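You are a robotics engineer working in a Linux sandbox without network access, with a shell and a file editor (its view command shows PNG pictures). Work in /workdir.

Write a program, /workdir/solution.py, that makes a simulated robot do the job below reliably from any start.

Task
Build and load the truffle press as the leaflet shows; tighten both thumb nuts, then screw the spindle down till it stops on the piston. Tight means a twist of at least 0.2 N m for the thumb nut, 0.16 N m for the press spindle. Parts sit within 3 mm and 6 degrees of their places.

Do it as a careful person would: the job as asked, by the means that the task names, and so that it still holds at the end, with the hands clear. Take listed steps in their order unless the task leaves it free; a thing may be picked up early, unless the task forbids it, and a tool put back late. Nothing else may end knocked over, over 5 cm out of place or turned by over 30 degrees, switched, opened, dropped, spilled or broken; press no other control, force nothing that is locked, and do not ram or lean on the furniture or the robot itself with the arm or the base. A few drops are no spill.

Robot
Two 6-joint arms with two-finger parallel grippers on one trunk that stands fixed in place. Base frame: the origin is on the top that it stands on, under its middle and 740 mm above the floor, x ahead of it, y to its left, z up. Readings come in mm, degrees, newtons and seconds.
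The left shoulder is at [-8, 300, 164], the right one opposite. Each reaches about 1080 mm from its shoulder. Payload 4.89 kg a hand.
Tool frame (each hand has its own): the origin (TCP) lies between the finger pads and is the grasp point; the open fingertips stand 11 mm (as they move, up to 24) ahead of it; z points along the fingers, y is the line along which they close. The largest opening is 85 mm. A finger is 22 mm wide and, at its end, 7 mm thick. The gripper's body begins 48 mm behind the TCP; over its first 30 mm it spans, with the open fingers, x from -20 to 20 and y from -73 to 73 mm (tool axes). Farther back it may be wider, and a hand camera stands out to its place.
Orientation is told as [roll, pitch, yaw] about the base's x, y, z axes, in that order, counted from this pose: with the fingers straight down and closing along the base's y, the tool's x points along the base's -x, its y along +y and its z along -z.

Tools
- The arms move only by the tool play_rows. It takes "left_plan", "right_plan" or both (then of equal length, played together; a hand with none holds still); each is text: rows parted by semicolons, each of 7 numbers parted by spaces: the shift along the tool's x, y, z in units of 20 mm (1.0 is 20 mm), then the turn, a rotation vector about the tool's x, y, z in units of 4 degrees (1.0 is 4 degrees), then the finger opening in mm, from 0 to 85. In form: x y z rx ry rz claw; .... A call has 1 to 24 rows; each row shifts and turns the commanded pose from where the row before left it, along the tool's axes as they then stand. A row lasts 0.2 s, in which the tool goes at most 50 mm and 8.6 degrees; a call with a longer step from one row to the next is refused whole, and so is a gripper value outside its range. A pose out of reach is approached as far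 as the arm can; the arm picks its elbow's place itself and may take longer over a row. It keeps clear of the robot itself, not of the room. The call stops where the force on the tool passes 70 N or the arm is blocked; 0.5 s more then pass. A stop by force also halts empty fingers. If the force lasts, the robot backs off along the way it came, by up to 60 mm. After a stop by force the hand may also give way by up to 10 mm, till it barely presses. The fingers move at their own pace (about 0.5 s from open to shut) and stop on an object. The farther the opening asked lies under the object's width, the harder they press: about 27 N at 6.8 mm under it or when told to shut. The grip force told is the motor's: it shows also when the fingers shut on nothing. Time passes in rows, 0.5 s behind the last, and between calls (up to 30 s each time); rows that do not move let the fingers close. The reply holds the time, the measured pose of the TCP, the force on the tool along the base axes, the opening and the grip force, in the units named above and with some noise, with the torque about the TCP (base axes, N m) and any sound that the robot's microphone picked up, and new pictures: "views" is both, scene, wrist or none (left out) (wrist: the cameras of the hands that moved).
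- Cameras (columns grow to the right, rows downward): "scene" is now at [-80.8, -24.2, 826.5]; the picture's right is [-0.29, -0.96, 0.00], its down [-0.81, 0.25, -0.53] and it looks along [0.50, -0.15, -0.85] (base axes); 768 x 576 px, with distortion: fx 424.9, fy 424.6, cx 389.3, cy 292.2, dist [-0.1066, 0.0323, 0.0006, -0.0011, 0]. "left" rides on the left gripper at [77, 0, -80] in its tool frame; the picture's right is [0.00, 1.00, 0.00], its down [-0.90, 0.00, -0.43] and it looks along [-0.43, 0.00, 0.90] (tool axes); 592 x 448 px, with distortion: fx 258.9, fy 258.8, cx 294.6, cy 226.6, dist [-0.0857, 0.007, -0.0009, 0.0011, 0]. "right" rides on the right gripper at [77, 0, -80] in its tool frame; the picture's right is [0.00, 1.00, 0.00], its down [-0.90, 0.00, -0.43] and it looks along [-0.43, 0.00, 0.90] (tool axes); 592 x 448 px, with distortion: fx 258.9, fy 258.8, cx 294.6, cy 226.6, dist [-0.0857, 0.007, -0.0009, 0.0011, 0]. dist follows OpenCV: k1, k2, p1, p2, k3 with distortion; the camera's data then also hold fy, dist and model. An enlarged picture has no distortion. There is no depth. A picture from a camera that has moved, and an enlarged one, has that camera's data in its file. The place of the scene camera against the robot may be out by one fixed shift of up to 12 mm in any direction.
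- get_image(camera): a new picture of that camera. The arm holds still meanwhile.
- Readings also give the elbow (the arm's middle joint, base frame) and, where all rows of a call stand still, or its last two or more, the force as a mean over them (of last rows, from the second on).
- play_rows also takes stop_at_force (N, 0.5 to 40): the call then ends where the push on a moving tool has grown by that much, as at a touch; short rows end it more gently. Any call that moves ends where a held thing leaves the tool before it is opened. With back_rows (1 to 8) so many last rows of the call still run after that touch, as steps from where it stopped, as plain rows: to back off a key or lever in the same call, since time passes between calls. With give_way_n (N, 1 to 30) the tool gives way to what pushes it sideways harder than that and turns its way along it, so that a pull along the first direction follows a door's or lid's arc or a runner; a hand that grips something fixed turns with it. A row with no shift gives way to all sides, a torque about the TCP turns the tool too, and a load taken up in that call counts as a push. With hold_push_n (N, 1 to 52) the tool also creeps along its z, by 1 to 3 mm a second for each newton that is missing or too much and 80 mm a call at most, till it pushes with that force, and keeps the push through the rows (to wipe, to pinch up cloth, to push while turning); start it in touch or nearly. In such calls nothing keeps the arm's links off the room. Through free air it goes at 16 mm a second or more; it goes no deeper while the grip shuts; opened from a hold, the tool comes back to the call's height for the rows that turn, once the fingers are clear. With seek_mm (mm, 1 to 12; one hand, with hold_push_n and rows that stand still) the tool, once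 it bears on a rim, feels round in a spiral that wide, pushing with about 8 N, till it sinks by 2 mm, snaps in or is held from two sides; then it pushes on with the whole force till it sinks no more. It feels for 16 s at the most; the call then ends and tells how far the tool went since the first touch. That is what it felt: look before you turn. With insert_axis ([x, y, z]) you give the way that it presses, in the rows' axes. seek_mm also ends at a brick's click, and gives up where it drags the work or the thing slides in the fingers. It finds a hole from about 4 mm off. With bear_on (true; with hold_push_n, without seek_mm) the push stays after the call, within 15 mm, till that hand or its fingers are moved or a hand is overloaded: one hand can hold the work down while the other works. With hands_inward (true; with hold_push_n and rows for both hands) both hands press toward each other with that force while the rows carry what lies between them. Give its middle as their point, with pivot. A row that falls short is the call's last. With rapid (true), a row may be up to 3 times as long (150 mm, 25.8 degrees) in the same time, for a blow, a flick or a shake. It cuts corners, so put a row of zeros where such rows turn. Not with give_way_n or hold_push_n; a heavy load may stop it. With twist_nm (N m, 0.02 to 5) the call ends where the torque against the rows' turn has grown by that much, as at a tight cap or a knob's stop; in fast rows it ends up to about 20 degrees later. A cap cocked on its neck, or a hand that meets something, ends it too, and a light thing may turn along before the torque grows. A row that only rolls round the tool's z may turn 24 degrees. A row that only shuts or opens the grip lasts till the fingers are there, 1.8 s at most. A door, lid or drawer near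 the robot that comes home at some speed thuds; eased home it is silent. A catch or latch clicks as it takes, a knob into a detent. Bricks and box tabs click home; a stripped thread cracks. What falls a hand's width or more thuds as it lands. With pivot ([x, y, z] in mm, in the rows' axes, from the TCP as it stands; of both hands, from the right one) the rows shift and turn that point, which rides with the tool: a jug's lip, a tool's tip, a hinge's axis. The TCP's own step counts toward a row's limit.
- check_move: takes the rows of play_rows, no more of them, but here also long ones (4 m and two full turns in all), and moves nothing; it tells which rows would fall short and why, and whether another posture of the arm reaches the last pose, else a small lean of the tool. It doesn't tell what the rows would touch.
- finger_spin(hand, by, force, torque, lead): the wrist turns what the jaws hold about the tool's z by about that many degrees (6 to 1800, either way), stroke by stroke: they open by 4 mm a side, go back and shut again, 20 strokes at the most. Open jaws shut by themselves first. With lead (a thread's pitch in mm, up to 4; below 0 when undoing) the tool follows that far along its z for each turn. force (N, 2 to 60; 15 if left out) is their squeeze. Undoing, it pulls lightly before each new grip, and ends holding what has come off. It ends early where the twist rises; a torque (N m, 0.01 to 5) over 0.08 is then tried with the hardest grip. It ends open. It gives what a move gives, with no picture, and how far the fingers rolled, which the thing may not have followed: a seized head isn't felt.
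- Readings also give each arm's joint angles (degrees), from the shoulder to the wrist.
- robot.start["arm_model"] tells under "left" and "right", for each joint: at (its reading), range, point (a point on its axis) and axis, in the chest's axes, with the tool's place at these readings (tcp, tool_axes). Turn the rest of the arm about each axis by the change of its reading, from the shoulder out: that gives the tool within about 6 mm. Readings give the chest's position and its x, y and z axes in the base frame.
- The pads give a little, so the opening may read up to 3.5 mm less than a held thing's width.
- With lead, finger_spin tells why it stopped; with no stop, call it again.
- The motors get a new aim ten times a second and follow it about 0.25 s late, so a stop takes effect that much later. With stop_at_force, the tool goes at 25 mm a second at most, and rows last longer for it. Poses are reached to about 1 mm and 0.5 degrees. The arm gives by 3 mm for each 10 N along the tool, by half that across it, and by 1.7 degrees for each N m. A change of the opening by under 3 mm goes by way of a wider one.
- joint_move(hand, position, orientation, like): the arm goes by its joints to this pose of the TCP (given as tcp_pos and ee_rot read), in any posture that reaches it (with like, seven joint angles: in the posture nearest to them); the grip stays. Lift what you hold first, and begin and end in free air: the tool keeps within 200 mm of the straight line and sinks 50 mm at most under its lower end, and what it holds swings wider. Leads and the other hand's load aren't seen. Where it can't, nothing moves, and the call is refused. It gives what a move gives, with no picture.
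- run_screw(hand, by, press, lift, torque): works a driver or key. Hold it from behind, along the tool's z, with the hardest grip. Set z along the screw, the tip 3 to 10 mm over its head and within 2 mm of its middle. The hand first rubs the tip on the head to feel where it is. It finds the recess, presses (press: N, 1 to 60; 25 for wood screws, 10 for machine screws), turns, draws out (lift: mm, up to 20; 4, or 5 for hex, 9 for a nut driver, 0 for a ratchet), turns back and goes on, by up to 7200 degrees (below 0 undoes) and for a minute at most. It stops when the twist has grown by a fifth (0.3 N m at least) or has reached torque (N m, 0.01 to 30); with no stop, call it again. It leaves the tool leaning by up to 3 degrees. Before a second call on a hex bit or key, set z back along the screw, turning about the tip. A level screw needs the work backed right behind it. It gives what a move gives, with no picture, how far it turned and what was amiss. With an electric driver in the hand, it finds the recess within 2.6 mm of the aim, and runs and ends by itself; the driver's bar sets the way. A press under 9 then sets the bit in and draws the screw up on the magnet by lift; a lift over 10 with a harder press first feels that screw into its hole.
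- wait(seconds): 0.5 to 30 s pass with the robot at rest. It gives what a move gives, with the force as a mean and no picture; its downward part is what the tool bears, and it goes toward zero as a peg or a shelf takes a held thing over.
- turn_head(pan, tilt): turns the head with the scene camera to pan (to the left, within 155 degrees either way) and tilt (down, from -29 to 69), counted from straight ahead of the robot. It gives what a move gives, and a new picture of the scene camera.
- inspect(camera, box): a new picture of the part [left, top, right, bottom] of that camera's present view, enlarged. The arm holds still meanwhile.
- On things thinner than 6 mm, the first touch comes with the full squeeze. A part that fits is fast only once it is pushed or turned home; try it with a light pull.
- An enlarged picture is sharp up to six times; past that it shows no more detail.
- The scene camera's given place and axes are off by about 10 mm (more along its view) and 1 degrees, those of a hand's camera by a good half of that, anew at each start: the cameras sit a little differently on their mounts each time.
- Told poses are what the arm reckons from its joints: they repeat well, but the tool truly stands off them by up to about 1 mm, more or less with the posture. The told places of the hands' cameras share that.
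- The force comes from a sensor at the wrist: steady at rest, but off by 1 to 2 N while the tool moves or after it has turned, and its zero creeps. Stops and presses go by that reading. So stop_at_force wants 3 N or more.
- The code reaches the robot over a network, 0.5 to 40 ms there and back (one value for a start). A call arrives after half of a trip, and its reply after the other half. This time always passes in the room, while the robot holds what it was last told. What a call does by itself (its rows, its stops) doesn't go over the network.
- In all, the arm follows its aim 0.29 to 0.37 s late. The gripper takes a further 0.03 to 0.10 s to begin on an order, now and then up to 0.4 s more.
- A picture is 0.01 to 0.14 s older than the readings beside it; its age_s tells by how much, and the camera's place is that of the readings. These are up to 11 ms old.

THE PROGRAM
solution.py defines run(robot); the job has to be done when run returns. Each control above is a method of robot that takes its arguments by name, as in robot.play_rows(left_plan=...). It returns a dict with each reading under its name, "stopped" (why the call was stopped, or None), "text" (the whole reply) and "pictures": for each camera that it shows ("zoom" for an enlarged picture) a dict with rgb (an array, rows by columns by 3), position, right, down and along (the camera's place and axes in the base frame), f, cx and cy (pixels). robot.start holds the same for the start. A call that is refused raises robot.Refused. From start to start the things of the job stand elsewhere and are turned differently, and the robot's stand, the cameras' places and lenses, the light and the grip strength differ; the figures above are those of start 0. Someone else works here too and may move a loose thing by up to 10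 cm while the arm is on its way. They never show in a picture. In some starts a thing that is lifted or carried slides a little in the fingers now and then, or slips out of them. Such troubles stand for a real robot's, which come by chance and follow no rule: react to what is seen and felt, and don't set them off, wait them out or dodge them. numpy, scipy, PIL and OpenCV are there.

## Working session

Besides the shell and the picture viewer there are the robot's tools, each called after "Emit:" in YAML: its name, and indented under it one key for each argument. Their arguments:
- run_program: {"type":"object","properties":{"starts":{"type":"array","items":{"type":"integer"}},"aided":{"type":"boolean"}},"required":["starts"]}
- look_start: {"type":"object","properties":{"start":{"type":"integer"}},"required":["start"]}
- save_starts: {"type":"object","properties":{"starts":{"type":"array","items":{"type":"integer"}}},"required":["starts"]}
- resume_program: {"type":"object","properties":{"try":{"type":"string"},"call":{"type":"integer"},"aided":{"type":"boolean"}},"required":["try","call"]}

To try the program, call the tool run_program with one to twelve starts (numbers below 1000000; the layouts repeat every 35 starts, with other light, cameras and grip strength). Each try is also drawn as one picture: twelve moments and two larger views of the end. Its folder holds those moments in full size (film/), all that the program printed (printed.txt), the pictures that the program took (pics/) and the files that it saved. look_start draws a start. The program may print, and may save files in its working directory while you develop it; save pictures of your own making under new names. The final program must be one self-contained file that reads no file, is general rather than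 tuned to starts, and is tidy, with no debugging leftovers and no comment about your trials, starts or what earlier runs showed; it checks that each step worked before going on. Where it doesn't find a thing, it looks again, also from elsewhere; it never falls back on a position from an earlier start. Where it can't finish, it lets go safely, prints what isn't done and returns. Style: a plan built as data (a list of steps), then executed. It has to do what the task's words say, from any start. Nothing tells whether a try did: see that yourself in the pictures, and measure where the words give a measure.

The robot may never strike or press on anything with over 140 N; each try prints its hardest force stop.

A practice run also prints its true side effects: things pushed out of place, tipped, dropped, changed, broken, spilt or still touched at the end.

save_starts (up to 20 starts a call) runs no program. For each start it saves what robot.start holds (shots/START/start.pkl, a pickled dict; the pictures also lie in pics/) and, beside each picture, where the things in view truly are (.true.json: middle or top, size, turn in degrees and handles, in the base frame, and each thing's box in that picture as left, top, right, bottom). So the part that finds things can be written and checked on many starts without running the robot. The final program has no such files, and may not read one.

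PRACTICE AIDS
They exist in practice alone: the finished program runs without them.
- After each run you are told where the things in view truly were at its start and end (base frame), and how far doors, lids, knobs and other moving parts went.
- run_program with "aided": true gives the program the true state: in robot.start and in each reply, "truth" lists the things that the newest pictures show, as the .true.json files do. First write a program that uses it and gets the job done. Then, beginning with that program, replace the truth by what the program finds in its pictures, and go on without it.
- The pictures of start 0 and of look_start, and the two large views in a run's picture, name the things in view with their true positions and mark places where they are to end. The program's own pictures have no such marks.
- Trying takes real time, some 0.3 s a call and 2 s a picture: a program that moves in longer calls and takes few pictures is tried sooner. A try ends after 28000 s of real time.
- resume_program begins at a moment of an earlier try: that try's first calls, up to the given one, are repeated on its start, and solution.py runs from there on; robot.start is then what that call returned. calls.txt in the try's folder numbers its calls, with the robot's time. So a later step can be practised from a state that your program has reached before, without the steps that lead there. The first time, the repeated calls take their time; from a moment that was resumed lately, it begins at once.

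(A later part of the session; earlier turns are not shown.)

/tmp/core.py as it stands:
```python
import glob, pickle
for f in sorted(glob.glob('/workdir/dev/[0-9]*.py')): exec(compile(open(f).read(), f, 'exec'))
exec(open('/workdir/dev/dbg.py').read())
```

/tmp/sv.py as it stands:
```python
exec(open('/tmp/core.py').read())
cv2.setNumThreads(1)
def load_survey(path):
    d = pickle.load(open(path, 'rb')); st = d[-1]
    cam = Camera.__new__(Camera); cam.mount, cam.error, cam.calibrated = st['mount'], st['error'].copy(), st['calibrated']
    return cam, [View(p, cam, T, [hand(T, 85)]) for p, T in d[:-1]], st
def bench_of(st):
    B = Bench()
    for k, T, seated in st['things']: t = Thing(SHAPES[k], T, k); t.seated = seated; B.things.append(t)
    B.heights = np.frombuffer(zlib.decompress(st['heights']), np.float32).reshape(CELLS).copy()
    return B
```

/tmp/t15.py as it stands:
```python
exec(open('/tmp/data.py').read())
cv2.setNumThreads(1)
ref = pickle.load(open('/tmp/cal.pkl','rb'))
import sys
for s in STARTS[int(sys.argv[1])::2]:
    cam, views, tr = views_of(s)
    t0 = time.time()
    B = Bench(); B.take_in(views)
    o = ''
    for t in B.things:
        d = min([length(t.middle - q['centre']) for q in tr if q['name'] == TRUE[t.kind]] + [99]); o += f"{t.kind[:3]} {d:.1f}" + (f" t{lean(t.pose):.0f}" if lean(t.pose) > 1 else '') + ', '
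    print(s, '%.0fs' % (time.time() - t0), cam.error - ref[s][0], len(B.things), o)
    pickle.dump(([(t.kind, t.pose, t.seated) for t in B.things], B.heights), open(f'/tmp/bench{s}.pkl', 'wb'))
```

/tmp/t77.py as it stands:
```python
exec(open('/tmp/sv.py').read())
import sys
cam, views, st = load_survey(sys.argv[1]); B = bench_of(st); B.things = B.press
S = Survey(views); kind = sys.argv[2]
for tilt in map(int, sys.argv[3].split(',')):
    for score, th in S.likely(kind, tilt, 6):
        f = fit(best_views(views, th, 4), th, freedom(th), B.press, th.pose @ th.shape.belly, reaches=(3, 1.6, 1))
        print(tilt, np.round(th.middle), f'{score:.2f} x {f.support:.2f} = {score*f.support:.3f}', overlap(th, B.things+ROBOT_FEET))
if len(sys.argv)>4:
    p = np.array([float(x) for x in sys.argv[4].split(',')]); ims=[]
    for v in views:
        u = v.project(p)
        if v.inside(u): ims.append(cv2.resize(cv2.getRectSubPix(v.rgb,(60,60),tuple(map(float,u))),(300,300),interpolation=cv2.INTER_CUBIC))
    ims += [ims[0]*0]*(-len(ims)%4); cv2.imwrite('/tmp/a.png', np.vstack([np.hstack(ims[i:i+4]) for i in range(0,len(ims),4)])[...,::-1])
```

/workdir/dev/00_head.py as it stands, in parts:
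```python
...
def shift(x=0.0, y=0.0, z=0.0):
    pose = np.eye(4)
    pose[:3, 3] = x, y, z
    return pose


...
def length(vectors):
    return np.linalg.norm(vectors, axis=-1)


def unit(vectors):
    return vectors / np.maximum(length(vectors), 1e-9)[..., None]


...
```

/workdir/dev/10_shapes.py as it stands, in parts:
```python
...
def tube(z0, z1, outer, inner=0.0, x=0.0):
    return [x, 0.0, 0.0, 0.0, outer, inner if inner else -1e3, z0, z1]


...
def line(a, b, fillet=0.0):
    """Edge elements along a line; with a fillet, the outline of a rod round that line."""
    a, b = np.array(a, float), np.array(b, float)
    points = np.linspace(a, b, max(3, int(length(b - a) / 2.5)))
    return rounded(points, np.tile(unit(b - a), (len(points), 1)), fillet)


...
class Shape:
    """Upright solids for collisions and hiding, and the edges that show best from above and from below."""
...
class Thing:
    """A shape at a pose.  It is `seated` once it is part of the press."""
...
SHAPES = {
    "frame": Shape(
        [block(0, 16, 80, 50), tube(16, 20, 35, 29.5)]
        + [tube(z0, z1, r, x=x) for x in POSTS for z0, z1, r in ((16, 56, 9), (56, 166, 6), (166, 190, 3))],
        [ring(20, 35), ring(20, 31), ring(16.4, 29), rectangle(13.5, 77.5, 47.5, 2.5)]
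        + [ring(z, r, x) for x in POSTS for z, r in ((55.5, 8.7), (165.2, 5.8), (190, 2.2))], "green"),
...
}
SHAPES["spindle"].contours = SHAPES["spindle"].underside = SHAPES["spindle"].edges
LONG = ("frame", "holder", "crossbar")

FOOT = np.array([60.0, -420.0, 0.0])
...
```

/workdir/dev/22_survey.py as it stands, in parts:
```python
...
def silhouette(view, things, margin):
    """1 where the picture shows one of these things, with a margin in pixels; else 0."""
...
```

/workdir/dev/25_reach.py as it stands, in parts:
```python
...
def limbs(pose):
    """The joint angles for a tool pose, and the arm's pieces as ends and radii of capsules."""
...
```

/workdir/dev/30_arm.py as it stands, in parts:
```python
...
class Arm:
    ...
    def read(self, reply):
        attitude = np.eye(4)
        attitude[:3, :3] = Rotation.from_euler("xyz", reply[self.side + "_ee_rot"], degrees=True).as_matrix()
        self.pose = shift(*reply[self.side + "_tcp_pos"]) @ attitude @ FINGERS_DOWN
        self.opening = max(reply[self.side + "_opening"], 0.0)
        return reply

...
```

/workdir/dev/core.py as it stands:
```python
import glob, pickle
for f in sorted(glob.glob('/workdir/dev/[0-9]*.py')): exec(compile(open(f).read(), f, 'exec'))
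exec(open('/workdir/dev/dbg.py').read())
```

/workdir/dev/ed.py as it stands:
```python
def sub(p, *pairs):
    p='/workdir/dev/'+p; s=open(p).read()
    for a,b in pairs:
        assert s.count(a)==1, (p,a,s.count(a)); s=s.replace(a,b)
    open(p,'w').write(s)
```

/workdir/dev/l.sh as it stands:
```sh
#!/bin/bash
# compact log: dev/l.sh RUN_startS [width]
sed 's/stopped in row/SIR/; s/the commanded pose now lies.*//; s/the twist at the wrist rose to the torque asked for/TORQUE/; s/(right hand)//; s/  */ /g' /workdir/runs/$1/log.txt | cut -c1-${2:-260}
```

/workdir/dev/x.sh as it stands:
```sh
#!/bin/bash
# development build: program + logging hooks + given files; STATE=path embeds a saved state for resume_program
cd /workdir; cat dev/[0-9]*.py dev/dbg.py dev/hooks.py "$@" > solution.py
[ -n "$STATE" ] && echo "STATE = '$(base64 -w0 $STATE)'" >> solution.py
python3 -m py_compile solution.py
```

View /tmp/a.png

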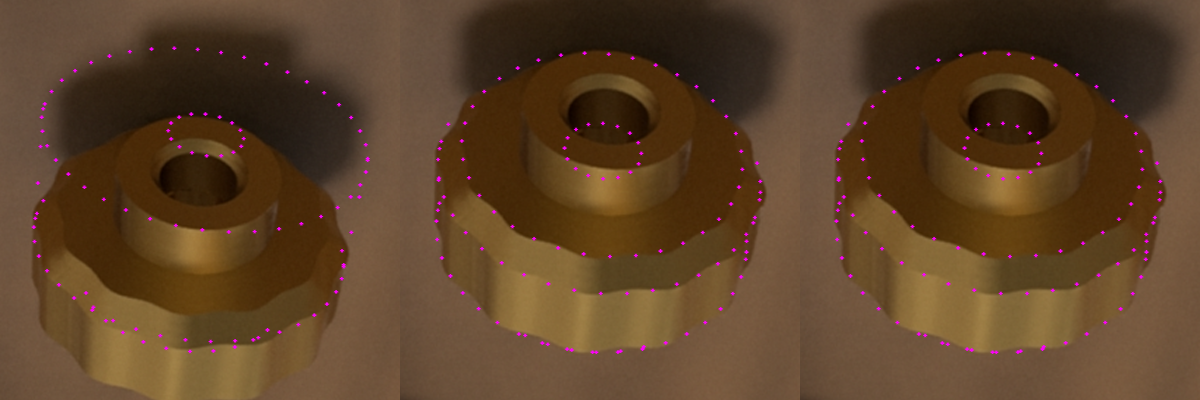

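```bash
cd /workdir; cat > /tmp/ed5.py <<'E'
exec(open('/workdir/dev/ed.py').read())
sub('10_shapes.py',
('''SHAPES["spindle"].contours = SHAPES["spindle"].underside = SHAPES["spindle"].edges
''','''SHAPES["spindle"].contours = SHAPES["spindle"].underside = SHAPES["spindle"].edges
SHAPES["nut"].contours = np.vstack([SHAPES["nut"].edges, SHAPES["nut"].underside, line((0, 0, 6.3), (0, 0, 13.7), 13.6)])
'''))
E
python3 /tmp/ed5.py; (python3 /tmp/t15.py 0 > /tmp/o0 2>&1 & python3 /tmp/t15.py 1 > /tmp/o1 2>&1; wait); cat /tmp/o0 /tmp/o1 | sed 's/\[[^]]*\]//' | cut -c1-200; dev/x.sh
```

```text
0 50s  12 fra 0.3, sta 0.3, hol 0.4, pis 0.4, cup 0.3, bar 0.7, cro 0.5, rol 1.1 t2, die 0.2, nut 0.4, nut 0.5, spi 2.3 t78, 
2 56s  12 fra 0.8, sta 1.0, pis 0.9, hol 0.5, cro 0.7, die 1.2, nut 1.0, cup 1.3, bar 1.0, nut 0.9, rol 3.4 t5, spi 3.7 t79, 
5 51s  12 fra 0.5, pis 0.5, hol 0.6, sta 0.2, cro 0.1, nut 0.5, cup 0.9, bar 0.7, die 1.2, nut 0.6, rol 1.6 t4, spi 1.5 t78, 
9 48s  12 fra 0.5, pis 0.5, sta 0.4, hol 0.1, cup 1.0, rol 1.4 t3, bar 0.9, die 1.1, cro 0.7, nut 0.2, nut 0.8, spi 2.8 t78, 
13 42s  12 fra 0.2, sta 0.2, hol 0.6, pis 0.2, bar 0.5, cup 0.2, cro 0.3, die 0.5, rol 0.7, nut 0.5, nut 0.4, spi 0.3 t76, 
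1 42s  12 fra 0.4, pis 0.3, hol 0.5, sta 0.3, cup 0.2, bar 0.3, die 0.2, cro 0.3, nut 0.4, rol 0.7 t2, nut 0.2, spi 2.6 t78, 
3 50s  12 fra 0.8, sta 1.0, pis 0.3, hol 0.6, cup 0.6, die 1.0, cro 0.1, rol 1.0, bar 1.0, nut 0.3, nut 1.0, spi 1.2 t76, 
8 56s  12 fra 0.8, hol 0.3, sta 0.8, pis 0.7, bar 0.3, cup 0.4, die 0.7, rol 2.0 t6, cro 1.1, nut 1.5, nut 1.3, spi 2.1 t76, 
10 50s  12 fra 0.3, pis 1.0, cup 1.4, hol 0.9, cro 0.1, die 1.2, bar 0.5, sta 0.9, nut 0.8, nut 0.3, rol 2.7 t4, spi 1.0 t78, 
15 45s  12 fra 0.4, sta 0.2, hol 0.4, cup 0.2, bar 0.3, cro 0.7, pis 0.5, rol 0.8 t2, nut 0.3, nut 0.5, die 0.7, spi 10.4 t73, 
```

Emit:
run_program:
  starts: [20,21,22,23,24,85]
  aided: false

```text
start 20: the program ran to its end; ended at 1119 s after 382 calls; force stops 0; side effects: none; picture: runs/035_start20/film.png
truly, at the start (base frame, mm): press frame middle [180.0, -145.0, 95.0], turned 93.0 degrees; catch cup middle [424.0, -216.0, 13.0], turned 80.0 degrees; die holder middle [433.0, -120.0, 9.0], turned 13.0 degrees; brass die middle [318.0, -328.0, 8.0], turned 102.0 degrees; press barrel middle [548.0, -260.0, 40.0], turned 129.0 degrees; chilled paste roll middle [234.0, 7.0, 29.0], turned -101.0 degrees; press piston middle [212.0, -271.0, 12.0], turned 50.0 degrees; press crossbar middle [319.0, -408.0, 7.0], turned -4.0 degrees; thumb nut middle [472.0, -301.0, 8.0], turned 61.0 degrees; thumb nut middle [222.0, -342.0, 8.0], turned 11.0 degrees; press spindle middle [314.0, -142.0, 16.0], turned -34.0 degrees; fountain auger middle [450.0, 85.0, 88.0], turned -90.0 degrees; small white board middle [523.0, -20.0, 2.0], turned -90.0 degrees; auger holder middle [450.0, 85.0, 30.0], turned -90.0 degrees; leaflet middle [698.0,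 -158.0, 133.0], turned -89.0 degrees; medium fountain tier middle [325.0, 95.0, 15.0], turned -90.0 degrees
truly, at the end (base frame, mm): press frame middle [179.0, -145.0, 95.0], turned 93.0 degrees; catch cup middle [179.0, -144.0, 29.0], turned 152.0 degrees; die holder middle [179.0, -144.0, 65.0], turned -87.0 degrees; brass die middle [179.0, -144.0, 68.0], turned -175.0 degrees; press barrel middle [180.0, -144.0, 104.0], turned -140.0 degrees; chilled paste roll middle [179.0, -144.0, 105.0], turned -8.0 degrees; press piston middle [180.0, -144.0, 146.0], turned -159.0 degrees; press crossbar middle [179.0, -145.0, 173.0], turned -88.0 degrees; thumb nut middle [181.0, -197.0, 188.0], turned -133.0 degrees; thumb nut middle [176.0, -93.0, 188.0], turned 131.0 degrees; press spindle middle [179.0, -145.0, 205.0], turned -175.0 degrees; fountain base middle [353.0, 320.0, 41.0], turned -90.0 degrees; fountain tower middle [428.0, 185.0, 70.0], turned -90.0 degrees; small fountain tier middle [265.0, 200.0, 13.0], turned -90.0 degrees; leaflet middle [689.0, 320.0, 133.0], turned -90.0 degrees; fountain auger middle [450.0, 85.0, 88.0], turned -90.0 degrees
cpu 134 steps 16

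start 21: the program ran to its end; ended at 1011 s after 356 calls; force stops 0; side effects: none; picture: runs/035_start21/film.png
truly, at the start (base frame, mm): press frame middle [383.0, -427.0, 95.0], turned 94.0 degrees; catch cup middle [527.0, -464.0, 13.0], turned -128.0 degrees; die holder middle [380.0, -269.0, 9.0], turned -9.0 degrees; brass die middle [259.0, -261.0, 8.0], turned -169.0 degrees; press barrel middle [532.0, -364.0, 40.0], turned -83.0 degrees; chilled paste roll middle [247.0, -373.0, 29.0], turned 108.0 degrees; press piston middle [538.0, -627.0, 12.0], turned -14.0 degrees; press crossbar middle [265.0, -568.0, 7.0], turned -110.0 degrees; thumb nut middle [437.0, -701.0, 8.0], turned 58.0 degrees; thumb nut middle [88.0, -589.0, 8.0], turned 2.0 degrees; press spindle middle [439.0, -610.0, 16.0], turned 154.0 degrees; fountain auger middle [450.0, -165.0, 88.0], turned -90.0 degrees; fountain tower middle [428.0, -65.0, 70.0], turned -90.0 degrees; auger holder middle [450.0, -165.0, 30.0], turned -90.0 degrees; fountain base middle [353.0, 70.0, 41.0], turned -90.0 degrees; medium fountain tier middle [325.0, -155.0, 15.0], turned -90.0 degrees
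truly, at the end (base frame, mm): press frame middle [383.0, -426.0, 95.0], turned 95.0 degrees; catch cup middle [383.0, -426.0, 29.0], turned -43.0 degrees; die holder middle [383.0, -427.0, 65.0], turned -85.0 degrees; brass die middle [383.0, -427.0, 68.0], turned 32.0 degrees; press barrel middle [383.0, -427.0, 104.0], turned 12.0 degrees; chilled paste roll middle [383.0, -426.0, 105.0], turned -97.0 degrees; press piston middle [383.0, -427.0, 146.0], turned 78.0 degrees; press crossbar middle [383.0, -426.0, 173.0], turned -85.0 degrees; thumb nut middle [387.0, -478.0, 188.0], turned 35.0 degrees; thumb nut middle [378.0, -375.0, 188.0], turned -114.0 degrees; press spindle middle [383.0, -426.0, 205.0], turned -165.0 degrees; fountain auger middle [450.0, -165.0, 88.0], turned -90.0 degrees; leaflet middle [694.0, -455.0, 133.0], turned -90.0 degrees; spindle holder middle [460.0, -625.0, 20.0], turned -90.0 degrees
cpu 106 steps 16

start 22: the program ran to its end; ended at 964 s after 455 calls; force stops 1, the hardest at 70 N; side effects: none; picture: runs/035_start22/film.png
truly, at the start (base frame, mm): press frame middle [390.0, -255.0, 95.0], turned -90.0 degrees; catch cup middle [102.0, -226.0, 13.0], turned -155.0 degrees; die holder middle [396.0, -107.0, 9.0], turned -10.0 degrees; brass die middle [271.0, -129.0, 8.0], turned 19.0 degrees; press barrel middle [381.0, -461.0, 40.0], turned -146.0 degrees; chilled paste roll middle [570.0, 10.0, 29.0], turned -67.0 degrees; press piston middle [526.0, -318.0, 12.0], turned 42.0 degrees; press crossbar middle [236.0, -265.0, 7.0], turned -167.0 degrees; thumb nut middle [293.0, -447.0, 8.0], turned 63.0 degrees; thumb nut middle [519.0, -393.0, 8.0], turned 84.0 degrees; press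 spindle middle [236.0, -433.0, 16.0], turned -95.0 degrees; fountain auger middle [450.0, 35.0, 88.0], turned -90.0 degrees; auger holder middle [450.0, 35.0, 30.0], turned -90.0 degrees; small white board middle [523.0, -70.0, 2.0], turned -90.0 degrees; fountain tower middle [428.0, 135.0, 70.0], turned -90.0 degrees; medium fountain tier middle [325.0, 45.0, 15.0], turned -90.0 degrees
truly, at the end (base frame, mm): press frame middle [390.0, -255.0, 95.0], turned -90.0 degrees; catch cup middle [102.0, -226.0, 13.0], turned -155.0 degrees; die holder middle [375.0, -61.0, 9.0], turned -25.0 degrees; brass die middle [271.0, -129.0, 8.0], turned 19.0 degrees; press barrel middle [381.0, -461.0, 40.0], turned -146.0 degrees; chilled paste roll middle [570.0, 10.0, 29.0], turned -67.0 degrees; press piston middle [526.0, -318.0, 12.0], turned 42.0 degrees; press crossbar middle [236.0, -265.0, 7.0], turned -167.0 degrees; thumb nut middle [293.0, -447.0, 8.0], turned 63.0 degrees; thumb nut middle [519.0, -393.0, 8.0], turned 84.0 degrees; press spindle middle [236.0, -433.0, 16.0], turned -95.0 degrees; fountain base middle [353.0, 270.0, 41.0], turned -90.0 degrees; fountain auger middle [450.0, 35.0, 88.0], turned -90.0 degrees; fountain tower middle [428.0, 135.0, 70.0], turned -90.0 degrees; leaflet middle [689.0, 270.0, 133.0], turned -90.0 degrees; auger holder middle [450.0, 35.0, 30.0], turned -90.0 degrees
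[44] Trouble: the fingers missed the cup
[89] Trouble: the fingers missed the cup
[134] Trouble: the fingers missed the cup
[178] Trouble: the fingers missed the cup
[222] Trouble: the fingers missed the cup
[268] Trouble: the fingers missed the cup
[313] Trouble: the fingers missed the cup
[365] Trouble: the cup is not where it should be
[410] Trouble: the fingers missed the cup
[452] Trouble: something is in the way of the fingers at the cup
[452] Giving up, as something is in the way of the fingers at the cup. Not done: catch cup in the ring; die holder over the posts; die in its holder; barrel on the die; paste roll in the barrel; piston on the roll; crossbar on the posts; first thumb nut on its stud; first thumb nut tight; second thumb nut on its stud; second thumb nut tight; spindle in the crossbar; spindle down on the piston
cpu 664 steps 3

start 23: the program ran to its end; ended at 1247 s after 462 calls; force stops 0; side effects: none; picture: runs/035_start23/film.png
truly, at the start (base frame, mm): press frame middle [390.0, -455.0, 95.0], turned -90.0 degrees; catch cup middle [210.0, -216.0, 13.0], turned -29.0 degrees; die holder middle [362.0, -299.0, 9.0], turned -161.0 degrees; brass die middle [274.0, -565.0, 8.0], turned 115.0 degrees; press barrel middle [516.0, -370.0, 40.0], turned -113.0 degrees; chilled paste roll middle [199.0, -387.0, 29.0], turned -169.0 degrees; press piston middle [289.0, -648.0, 12.0], turned 116.0 degrees; press crossbar middle [530.0, -566.0, 7.0], turned -97.0 degrees; thumb nut middle [175.0, -316.0, 8.0], turned -102.0 degrees; thumb nut middle [394.0, -608.0, 8.0], turned -49.0 degrees; press spindle middle [131.0, -628.0, 16.0], turned 150.0 degrees; fountain auger middle [450.0, -165.0, 88.0], turned -90.0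 degrees; fountain tower middle [428.0, -65.0, 70.0], turned -90.0 degrees; auger holder middle [450.0, -165.0, 30.0], turned -90.0 degrees; fountain base middle [353.0, 70.0, 41.0], turned -90.0 degrees; leaflet middle [689.0, 70.0, 133.0], turned -90.0 degrees
truly, at the end (base frame, mm): press frame middle [395.0, -452.0, 95.0], turned -90.0 degrees; catch cup middle [395.0, -452.0, 29.0], turned 131.0 degrees; die holder middle [395.0, -452.0, 65.0], turned -90.0 degrees; press barrel middle [395.0, -452.0, 104.0], turned -54.0 degrees; chilled paste roll middle [396.0, -452.0, 105.0], turned -167.0 degrees; press piston middle [395.0, -451.0, 146.0], turned -154.0 degrees; press crossbar middle [396.0, -452.0, 173.0], turned -90.0 degrees; thumb nut middle [395.0, -400.0, 188.0], turned -163.0 degrees; thumb nut middle [395.0, -504.0, 188.0], turned 2.0 degrees; press spindle middle [396.0, -452.0, 205.0], turned -130.0 degrees; spindle holder middle [460.0, -625.0, 20.0], turned -90.0 degrees; leaflet middle [692.0, -464.0, 133.0], turned -91.0 degrees; fountain auger middle [450.0, -165.0, 88.0], turned -90.0 degrees
[77] Trouble: something is in the way of the fingers at the holder
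[333] Trouble: the nut does not sit right
cpu 145 steps 16

start 24: the program ran to its end; ended at 1030 s after 363 calls; force stops 0; side effects: none; picture: runs/035_start24/film.png
truly, at the start (base frame, mm): press frame middle [390.0, -255.0, 95.0], turned -90.0 degrees; catch cup middle [168.0, -306.0, 13.0], turned -98.0 degrees; die holder middle [374.0, -106.0, 9.0], turned 2.0 degrees; brass die middle [200.0, -87.0, 8.0], turned -7.0 degrees; press barrel middle [495.0, -347.0, 40.0], turned 79.0 degrees; chilled paste roll middle [509.0, -254.0, 29.0], turned -147.0 degrees; press piston middle [216.0, -180.0, 12.0], turned -13.0 degrees; press crossbar middle [372.0, -442.0, 7.0], turned -84.0 degrees; thumb nut middle [304.0, -393.0, 8.0], turned 139.0 degrees; thumb nut middle [281.0, -316.0, 8.0], turned 158.0 degrees; press spindle middle [207.0, -392.0, 16.0], turned 81.0 degrees; fountain auger middle [450.0, 35.0, 88.0], turned -90.0 degrees; auger holder middle [450.0, 35.0, 30.0], turned -90.0 degrees; fountain tower middle [428.0, 135.0, 70.0], turned -90.0 degrees; gift box lid middle [430.0, -735.0, 30.0], turned -90.0 degrees; medium fountain tier middle [325.0, 45.0, 15.0], turned -90.0 degrees
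truly, at the end (base frame, mm): press frame middle [388.0, -255.0, 95.0], turned -90.0 degrees; catch cup middle [388.0, -255.0, 29.0], turned 3.0 degrees; die holder middle [389.0, -255.0, 65.0], turned 90.0 degrees; brass die middle [388.0, -254.0, 68.0], turned 112.0 degrees; press barrel middle [389.0, -255.0, 104.0], turned 149.0 degrees; chilled paste roll middle [390.0, -255.0, 105.0], turned -101.0 degrees; press piston middle [389.0, -254.0, 146.0], turned 77.0 degrees; press crossbar middle [388.0, -255.0, 173.0], turned -91.0 degrees; thumb nut middle [388.0, -307.0, 188.0], turned -141.0 degrees; thumb nut middle [388.0, -203.0, 188.0], turned -78.0 degrees; press spindle middle [388.0, -255.0, 205.0], turned 107.0 degrees; fountain base middle [353.0, 270.0, 41.0], turned -90.0 degrees; fountain tower middle [428.0, 135.0, 70.0], turned -90.0 degrees; leaflet middle [689.0, 270.0, 133.0], turned -90.0 degrees; spindle holder middle [460.0, -425.0, 20.0], turned -90.0 degrees; small fountain tier middle [265.0, 150.0, 13.0], turned -90.0 degrees
cpu 102 steps 16

start 85: the program ran to its end; ended at 1612 s after 655 calls; force stops 0; side effects: none; picture: runs/035_start85/film.png
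truly, at the start (base frame, mm): press frame middle [368.0, -342.0, 95.0], turned -178.0 degrees; catch cup middle [215.0, -199.0, 13.0], turned -107.0 degrees; die holder middle [376.0, -134.0, 9.0], turned 93.0 degrees; brass die middle [171.0, -376.0, 8.0], turned -2.0 degrees; press barrel middle [485.0, -204.0, 40.0], turned -96.0 degrees; chilled paste roll middle [354.0, -236.0, 29.0], turned -7.0 degrees; press piston middle [116.0, -205.0, 12.0], turned 154.0 degrees; press crossbar middle [398.0, -547.0, 7.0], turned -177.0 degrees; thumb nut middle [186.0, -444.0, 8.0], turned 57.0 degrees; thumb nut middle [207.0, -280.0, 8.0], turned -148.0 degrees; press spindle middle [509.0, -368.0, 22.0], turned -96.0 degrees; fountain auger middle [400.0, -15.0, 88.0], turned -90.0 degrees; gift box lid middle [380.0, -785.0, 30.0], turned -90.0 degrees; fountain tower middle [378.0, 85.0, 70.0], turned -90.0 degrees; auger holder middle [400.0, -15.0, 30.0], turned -90.0 degrees; medium fountain tier middle [275.0, -5.0, 15.0], turned -90.0 degrees
truly, at the end (base frame, mm): press frame middle [368.0, -342.0, 95.0], turned -178.0 degrees; catch cup middle [369.0, -342.0, 29.0], turned -114.0 degrees; die holder middle [367.0, -342.0, 65.0], turned 2.0 degrees; brass die middle [368.0, -342.0, 68.0], turned 179.0 degrees; press barrel middle [368.0, -342.0, 104.0], turned -90.0 degrees; chilled paste roll middle [369.0, -343.0, 105.0], turned 115.0 degrees; press piston middle [369.0, -343.0, 146.0], turned 161.0 degrees; press crossbar middle [368.0, -342.0, 173.0], turned -178.0 degrees; thumb nut middle [420.0, -340.0, 188.0], turned -49.0 degrees; thumb nut middle [316.0, -344.0, 188.0], turned -125.0 degrees; press spindle middle [368.0, -342.0, 205.0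], turned -18.0 degrees; fountain base middle [303.0, 220.0, 41.0], turned -90.0 degrees; leaflet middle [639.0, 220.0, 133.0], turned -90.0 degrees; spindle holder middle [410.0, -475.0, 20.0], turned -90.0 degrees; leaflet middle [647.0, -323.0, 133.0], turned -91.0 degrees; fountain tower middle [378.0, 85.0, 70.0], turned -90.0 degrees
[229] Trouble: something is in the way of the fingers at the crossbar
[407] Trouble: the hand can't get at the spindle
[445] Trouble: the hand can't get at the spindle
[483] Trouble: the hand can't get at the spindle
[521] Trouble: the hand can't get at the spindle
cpu 271 steps 16
```

```bash
cd /workdir; grep 'SURVEY' runs/035_start22/log.txt | cut -c1-420 | head -4; dev/l.sh 035_start22 220 | sed -n 16,30p; grep 'FIT' runs/035_start22/log.txt | cut -c1-150 | head -30
```

```text
   SURVEY[34] 10 views 58s cam [-1.09  2.67 -3.69  0.01  0.08  0.56] frame [ 390 -255   95]; stand [ 461 -425   20]; piston [ 527 -318   12]; holder [ 396 -108    9]; nut [ 519 -393    8]; nut [ 294 -447    8]; crossbar [ 236 -265    7]; die [ 272 -130    8]; barrel [ 382 -461   40]; roll [572   9  29] t3; spindle [ 237 -434   17] t78; cup [ 394 -109   13] t180
   SURVEY[79] 10 views 17s cam [-1.09  2.67 -3.69  0.01  0.08  0.56] frame [ 390 -255   95]; piston [ 526 -318   12]; stand [ 460 -425   20]; holder [ 395 -109    9]; nut [ 519 -393    8]; crossbar [ 236 -265    7]; roll [572   9  29] t3; nut [ 294 -446    8]; die [ 272 -129    8]; barrel [ 382 -461   40]; spindle [ 237 -434   18] t78; cup [ 394 -111   13] t180
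   SURVEY[124] 10 views 15s cam [-1.09  2.67 -3.69  0.01  0.08  0.56] frame [ 390 -254   95]; piston [ 527 -318   12]; stand [ 461 -425   20]; holder [ 396 -109    9]; nut [ 519 -392    8]; nut [ 294 -447    8]; crossbar [ 236 -265    7]; roll [572   9  29] t4; die [ 271 -129    8]; barrel [ 382 -461   40]; spindle [ 237 -434   18] t80; cup [ 394 -111   13] t180
   SURVEY[168] 10 views 16s cam [-1.09  2.67 -3.69  0.01  0.08  0.56] frame [ 390 -255   95]; piston [ 526 -318   12]; stand [ 461 -425   20]; holder [ 396 -109    9]; nut [ 519 -393    8]; nut [ 294 -447    8]; crossbar [ 236 -265    7]; roll [572   9  29] t4; die [ 271 -129    8]; barrel [ 382 -461   40]; spindle [ 237 -434   18] t79; cup [ 394 -111   13] t180
== [34] t=46.7 Done: parts found
== [34] t=46.7 Done: frame within reach
 [36] 82.2 play_r24 [387.1 -106.5 296.9] [0.5 60.0 160.3] F[-1.2 4.0 -3.4] M[-0.33 -0.36 -0.66] o78.0 g0.0 
 [37] 84.7 play_r9 [386.7 -107.0 96.4] [0.4 60.0 160.2] F[-1.2 4.2 -3.5] M[-0.33 -0.34 -0.67] o78.0 g0.0 
 FIT[39] cup s0.43 d[0.81 1.58 0. 0. 0. 0. ] at [ 394.2 -110.29 26. 180. 0. 0. ] 
 FIT[39] cup s0.69 d[ 2.66 -0.08 7. 1.48 -3.5 0. ] at [ 396.05 -108.63 19. -178.52 3.5 0.05] 
 FIT[39] cup s0.49 d[ 1.18 -0.58 -0. 0. 0. 0. ] at [ 394.58 -109.28 0. -0. 0. 0. ] 
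 [41] 87.0 play_r4 [389.2 -106.8 49.5] [-0.6 56.1 159.6] F[-1.2 4.2 -3.7] M[-0.36 -0.37 -0.64] o78.0 g0.1 
 [42] 89.7 play_r10 {'stop_at_force': 6} [389.5 -106.3 16.7] [-0.3 56.2 159.9] F[0.7 0.0 4.1] M[-0.2 0.02 -0.02] o78.4 g0.4 
 [43] 91.8 play_r2 [387.9 -106.0 19.5] [-0.1 56.5 159.8] F[-3.6 -0.1 13.0] M[-0.28 0.08 -0.2] o60.9 g34.8 
 [44] 93.5 play_r2 [387.9 -106.0 19.4] [0.0 56.5 159.8] F[-0.1 -0.2 -0.5] M[-0.01 -0.06 -0.01] o78.4 g0.0 
== [44] t=93.5 Trouble: the fingers missed the cup
 [46] 96.2 play_r10 [388.5 -106.6 90.2] [-0.1 56.0 160.3] F[0.0 -0.2 -0.4] M[-0.02 -0.07 -0.02] o78.4 g0.1 
 [48] 98.5 play_r7 [389.1 -106.7 330.6] [0.0 56.0 160.3] F[0.0 -0.7 -0.7] M[0.01 -0.09 0.03] o78.4 g0.0 
 [49] 104.0 play_r24 [185.3 -61.8 330.9] [0.2 0.0 9.8] F[1.6 -4.1 3.5] M[0.49 0.1 0.21] o85.0 g0.0 
   FIT[39] cup s0.43 d[0.81 1.58 0.   0.   0.   0.  ] at [ 394.2  -110.29   26.    180.      0.      0.  ] 
   FIT[39] cup s0.69 d[ 2.66 -0.08  7.    1.48 -3.5   0.  ] at [ 396.05 -108.63   19.   -178.52    3.5     0.05] 
   FIT[39] cup s0.49 d[ 1.18 -0.58 -0.    0.    0.    0.  ] at [ 394.58 -109.28    0.     -0.      0.      0.  ] 
   FIT[84] cup s0.42 d[0.06 0.79 0.   0.   0.   0.  ] at [ 394.02 -111.58   26.    180.      0.      0.  ] 
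   FIT[84] cup s0.66 d[ 2.09 -1.25  7.04  1.23 -4.11  0.  ] at [ 396.05 -109.54   18.96 -178.77    4.11    0.04] 
   FIT[84] cup s0.46 d[0.34 0.26 0.   0.   0.   0.  ] at [ 394.3  -110.53    0.     -0.      0.      0.  ] 
   FIT[129] cup s0.43 d[-6.59 -2.01  0.    0.    0.    0.  ] at [ 386.99 -108.67   26.    180.      0.      0.  ] 
   FIT[129] cup s0.55 d[-5.27 -0.2  -1.15  0.23 -2.23  0.  ] at [ 388.31 -110.48   27.15 -179.77    2.23    0.  ] 
   FIT[129] cup s0.52 d[-7.85  0.26  0.    0.    0.    0.  ] at [ 385.74 -110.42    0.     -0.      0.      0.  ] 
   FIT[173] cup s0.42 d[-6.53 -3.63  0.    0.    0.    0.  ] at [ 387.25 -107.02   26.    180.      0.      0.  ] 
   FIT[173] cup s0.56 d[-3.98 -3.14  2.32 -2.01  1.31  0.  ] at [ 389.8  -107.51   23.68  177.99   -1.31    0.02] 
   FIT[173] cup s0.48 d[-7.17  5.81  0.    0.    0.    0.  ] at [ 386.61 -104.85    0.     -0.      0.      0.  ] 
   FIT[217] cup s0.41 d[-0.73 -2.39  0.    0.    0.    0.  ] at [ 396.23 -108.29   26.    180.      0.      0.  ] 
   FIT[217] cup s0.56 d[-0.13  0.12  5.9  -1.38 -8.65  0.  ] at [ 396.84 -110.79   20.1   178.61    8.65   -0.11] 
   FIT[217] cup s0.48 d[-1.46 -2.06 -0.    0.    0.    0.  ] at [ 395.5  -112.74    0.     -0.      0.      0.  ] 
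   FIT[262] cup s0.40 d[-1.54  0.69  0.    0.    0.    0.  ] at [ 395.12 -113.45   26.    180.      0.      0.  ] 
   FIT[262] cup s0.61 d[-0.62 -1.11  5.92  7.6   0.53  0.  ] at [ 396.04 -111.65   20.08 -172.4    -0.53   -0.03] 
   FIT[262] cup s0.51 d[-1.41  0.52  0.    0.    0.    0.  ] at [ 395.24 -112.24    0.     -0.      0.      0.  ] 
   FIT[307] cup s0.40 d[10.92  1.31  0.    0.    0.    0.  ] at [ 406.38 -111.39   26.    180.      0.      0.  ] 
   FIT[307] cup s0.66 d[ 2.58  1.22  7.95 -0.28 -0.97  0.  ] at [ 398.05 -111.3    18.05  179.72    0.97   -0.  ] 
   FIT[307] cup s0.65 d[11.98 -3.13 -0.    0.    0.    0.  ] at [ 407.45 -113.21    0.     -0.      0.      0.  ] 
   FIT[353] cup s0.40 d[-1.54 -8.22  0.    0.    0.    0.  ] at [ 393.63 -102.36   26.    180.      0.      0.  ] 
   FIT[353] cup s0.57 d[-1.79 -3.37  3.07 -1.33  1.77  0.  ] at [ 393.37 -107.21   22.93  178.67   -1.77    0.02] 
   FIT[353] cup s0.60 d[-3.93  8.61  0.    0.    0.    0.  ] at [ 391.23 -101.97    0.     -0.      0.      0.  ] 
   FIT[357] cup s0.49 d[ 2.62 -4.62 -0.    0.    0.    0.  ] at [ 393.86 -106.59    0.     -0.      0.      0.  ] 
   FIT[357] cup s0.61 d[ 0.97 -7.24  1.84 -6.96  4.17  0.  ] at [ 392.2  -109.21    1.84   -6.97    4.16   -0.25] 
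   FIT[357] cup s0.48 d[ 4.99  7.88 -0.    0.    0.    0.  ] at [ 396.22 -109.85   26.    180.      0.      0.  ] 
   FIT[365] cup inhand s0.23 d[ 6.41 -0.95  6.47  0.29  7.74 -0.  ] at [ 396.27 -262.8   200.73   -0.3     7.64  119.88] 
   FIT[365] cup inhand s0.29 d[ 9.51  0.97  9.41 -0.8  25.46 -0.  ] at [ 400.12 -274.49  200.44    0.86   25.36  120.09] 
   FIT[404] cup s0.40 d[-0.68  1.43  0.    0.    0.    0.  ] at [ 374.7  -130.49   26.    180.      0.      0.  ] 
```

View /workdir/runs/035_start22/film.png

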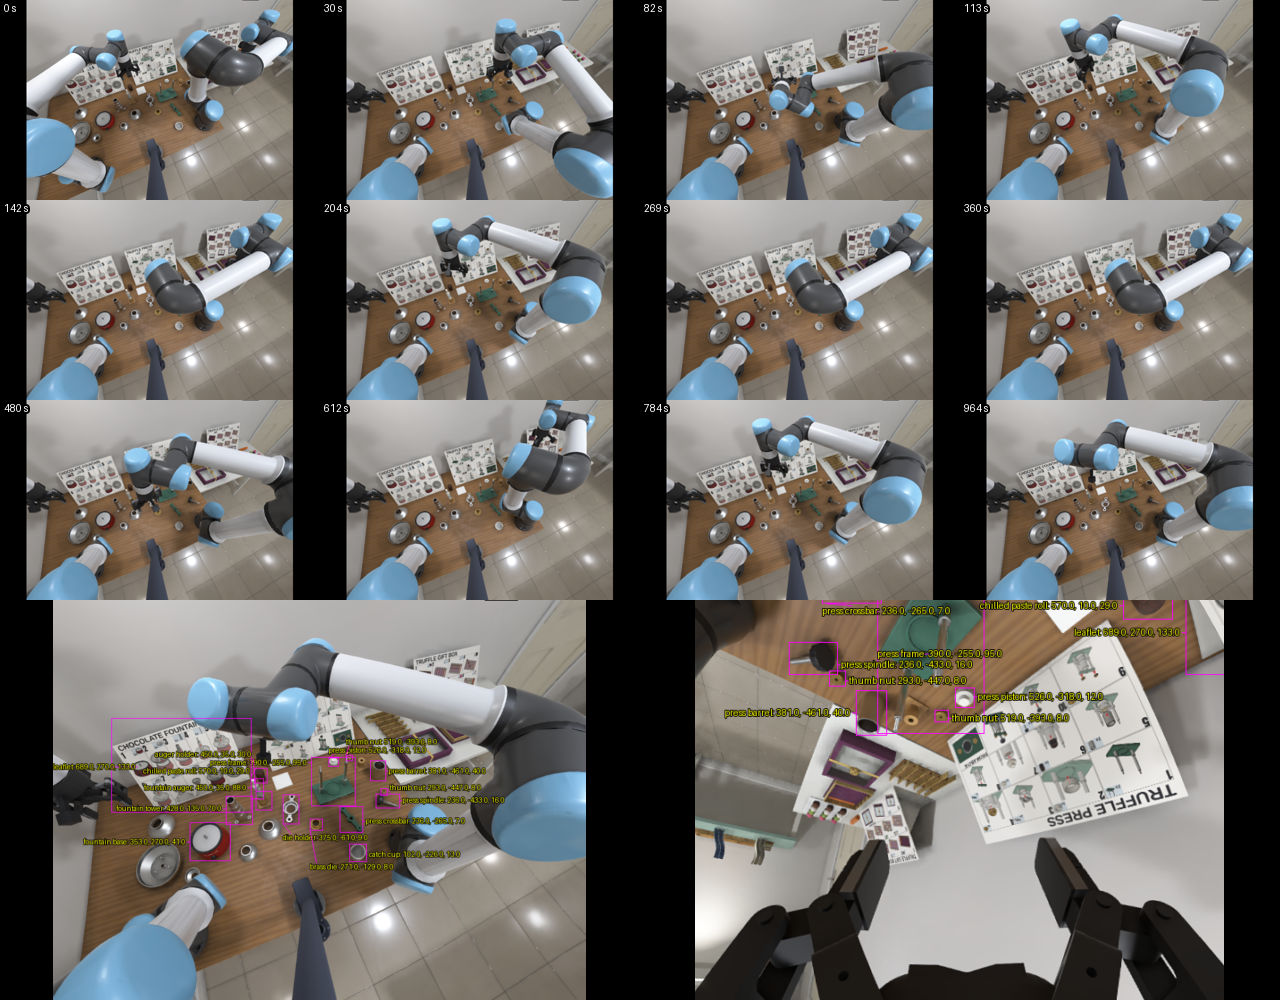

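```bash
cd /workdir; python3 /tmp/t77.py runs/035_start22/survey079.pkl cup 0,180 102,-226,20
```

```text
0 [ 102. -226.   13.] 0.53 x 0.38 = 0.201 False
0 [ 394. -106.   13.] 0.47 x 0.34 = 0.156 False
0 [ 526. -318.   13.] 0.44 x 0.20 = 0.087 False
0 [326.  44.  13.] 0.43 x 0.28 = 0.117 False
0 [272. 142.  13.] 0.39 x 0.24 = 0.096 False
0 [306.  40.  13.] 0.34 x 0.15 = 0.051 False
180 [ 102. -226.   13.] 0.61 x 0.33 = 0.201 False
180 [ 394. -110.   13.] 0.55 x 0.37 = 0.206 False
180 [326.  44.  13.] 0.43 x 0.33 = 0.140 False
180 [ 516. -318.   13.] 0.36 x 0.14 = 0.050 False
180 [ 612. -326.   13.] 0.36 x 0.21 = 0.074 False
180 [ 400. -774.   13.] 0.36 x 0.14 = 0.051 False
```

View /tmp/a.png

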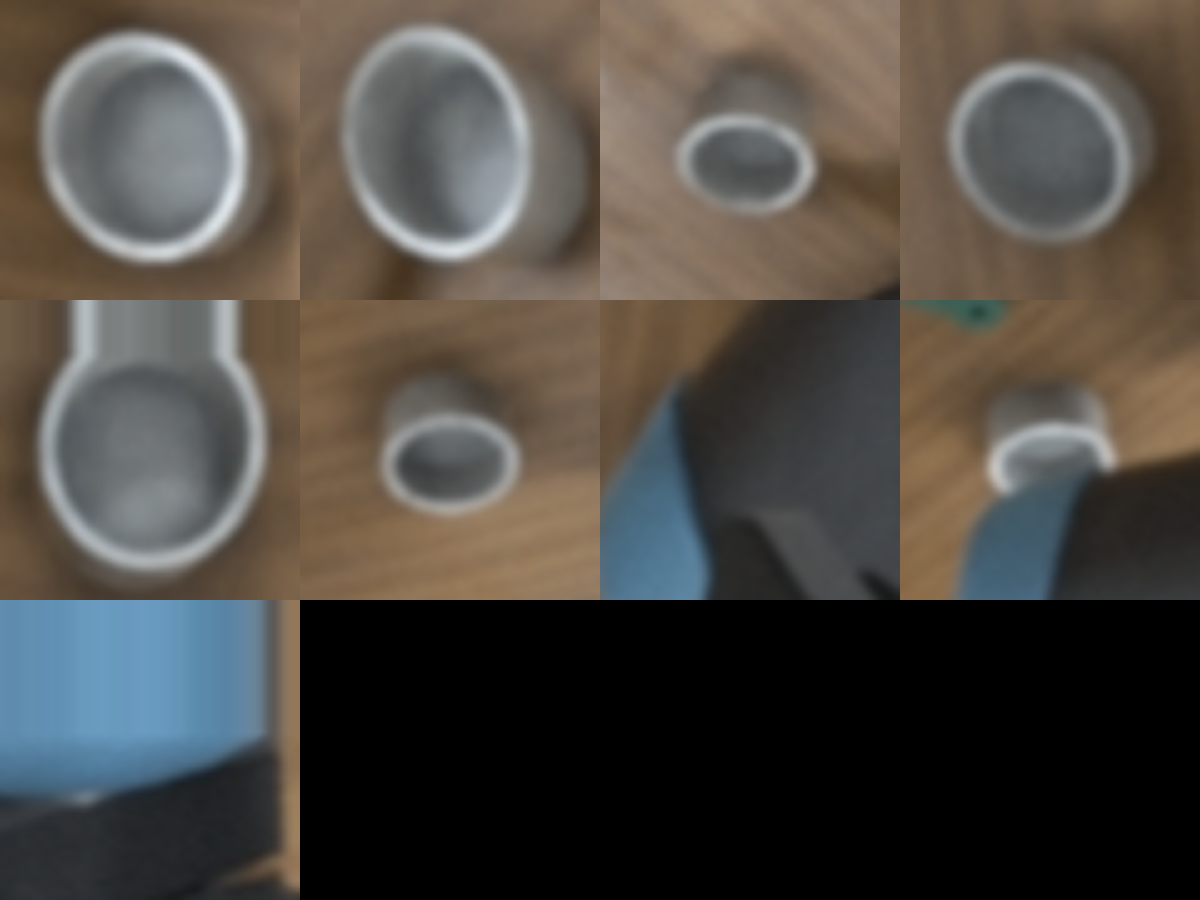

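```bash
cd /workdir; cat > /tmp/t86.py <<'E'
exec(open('/tmp/sv.py').read())
cam, views, st = load_survey('runs/035_start22/survey079.pkl')
def limb(a, b, r, e0=0, e1=0):
    z = unit(b-a); x = unit(np.cross(z, [0.1,0.2,1.0])); P = shift(*a); P[:3,:3] = np.c_[x, np.cross(z,x), z]
    return Thing(Shape([tube(-e0, length(b-a)+e1, r)]), P)
ims=[]
for v in views:
    ends = limbs(v.in_the_way[0].pose)[1]
    T = [limb(*ends[0], 66, 0, 70), limb(*ends[1], 66, 0, 60), limb(*ends[2], 50)]
    m = silhouette(v, T, 0); im = v.rgb.copy()
    cv2.drawContours(im, cv2.findContours(np.uint8(m), cv2.RETR_LIST, cv2.CHAIN_APPROX_NONE)[0], -1, (255,0,255), 1)
    ims.append(cv2.resize(im, None, fx=0.66, fy=0.66, interpolation=cv2.INTER_AREA))
ims += [ims[0]*0]*2
cv2.imwrite('/tmp/a.png', np.vstack([np.hstack(ims[i:i+4]) for i in range(0,12,4)])[...,::-1])
E
python3 /tmp/t86.py
```

```text
(no output)
```

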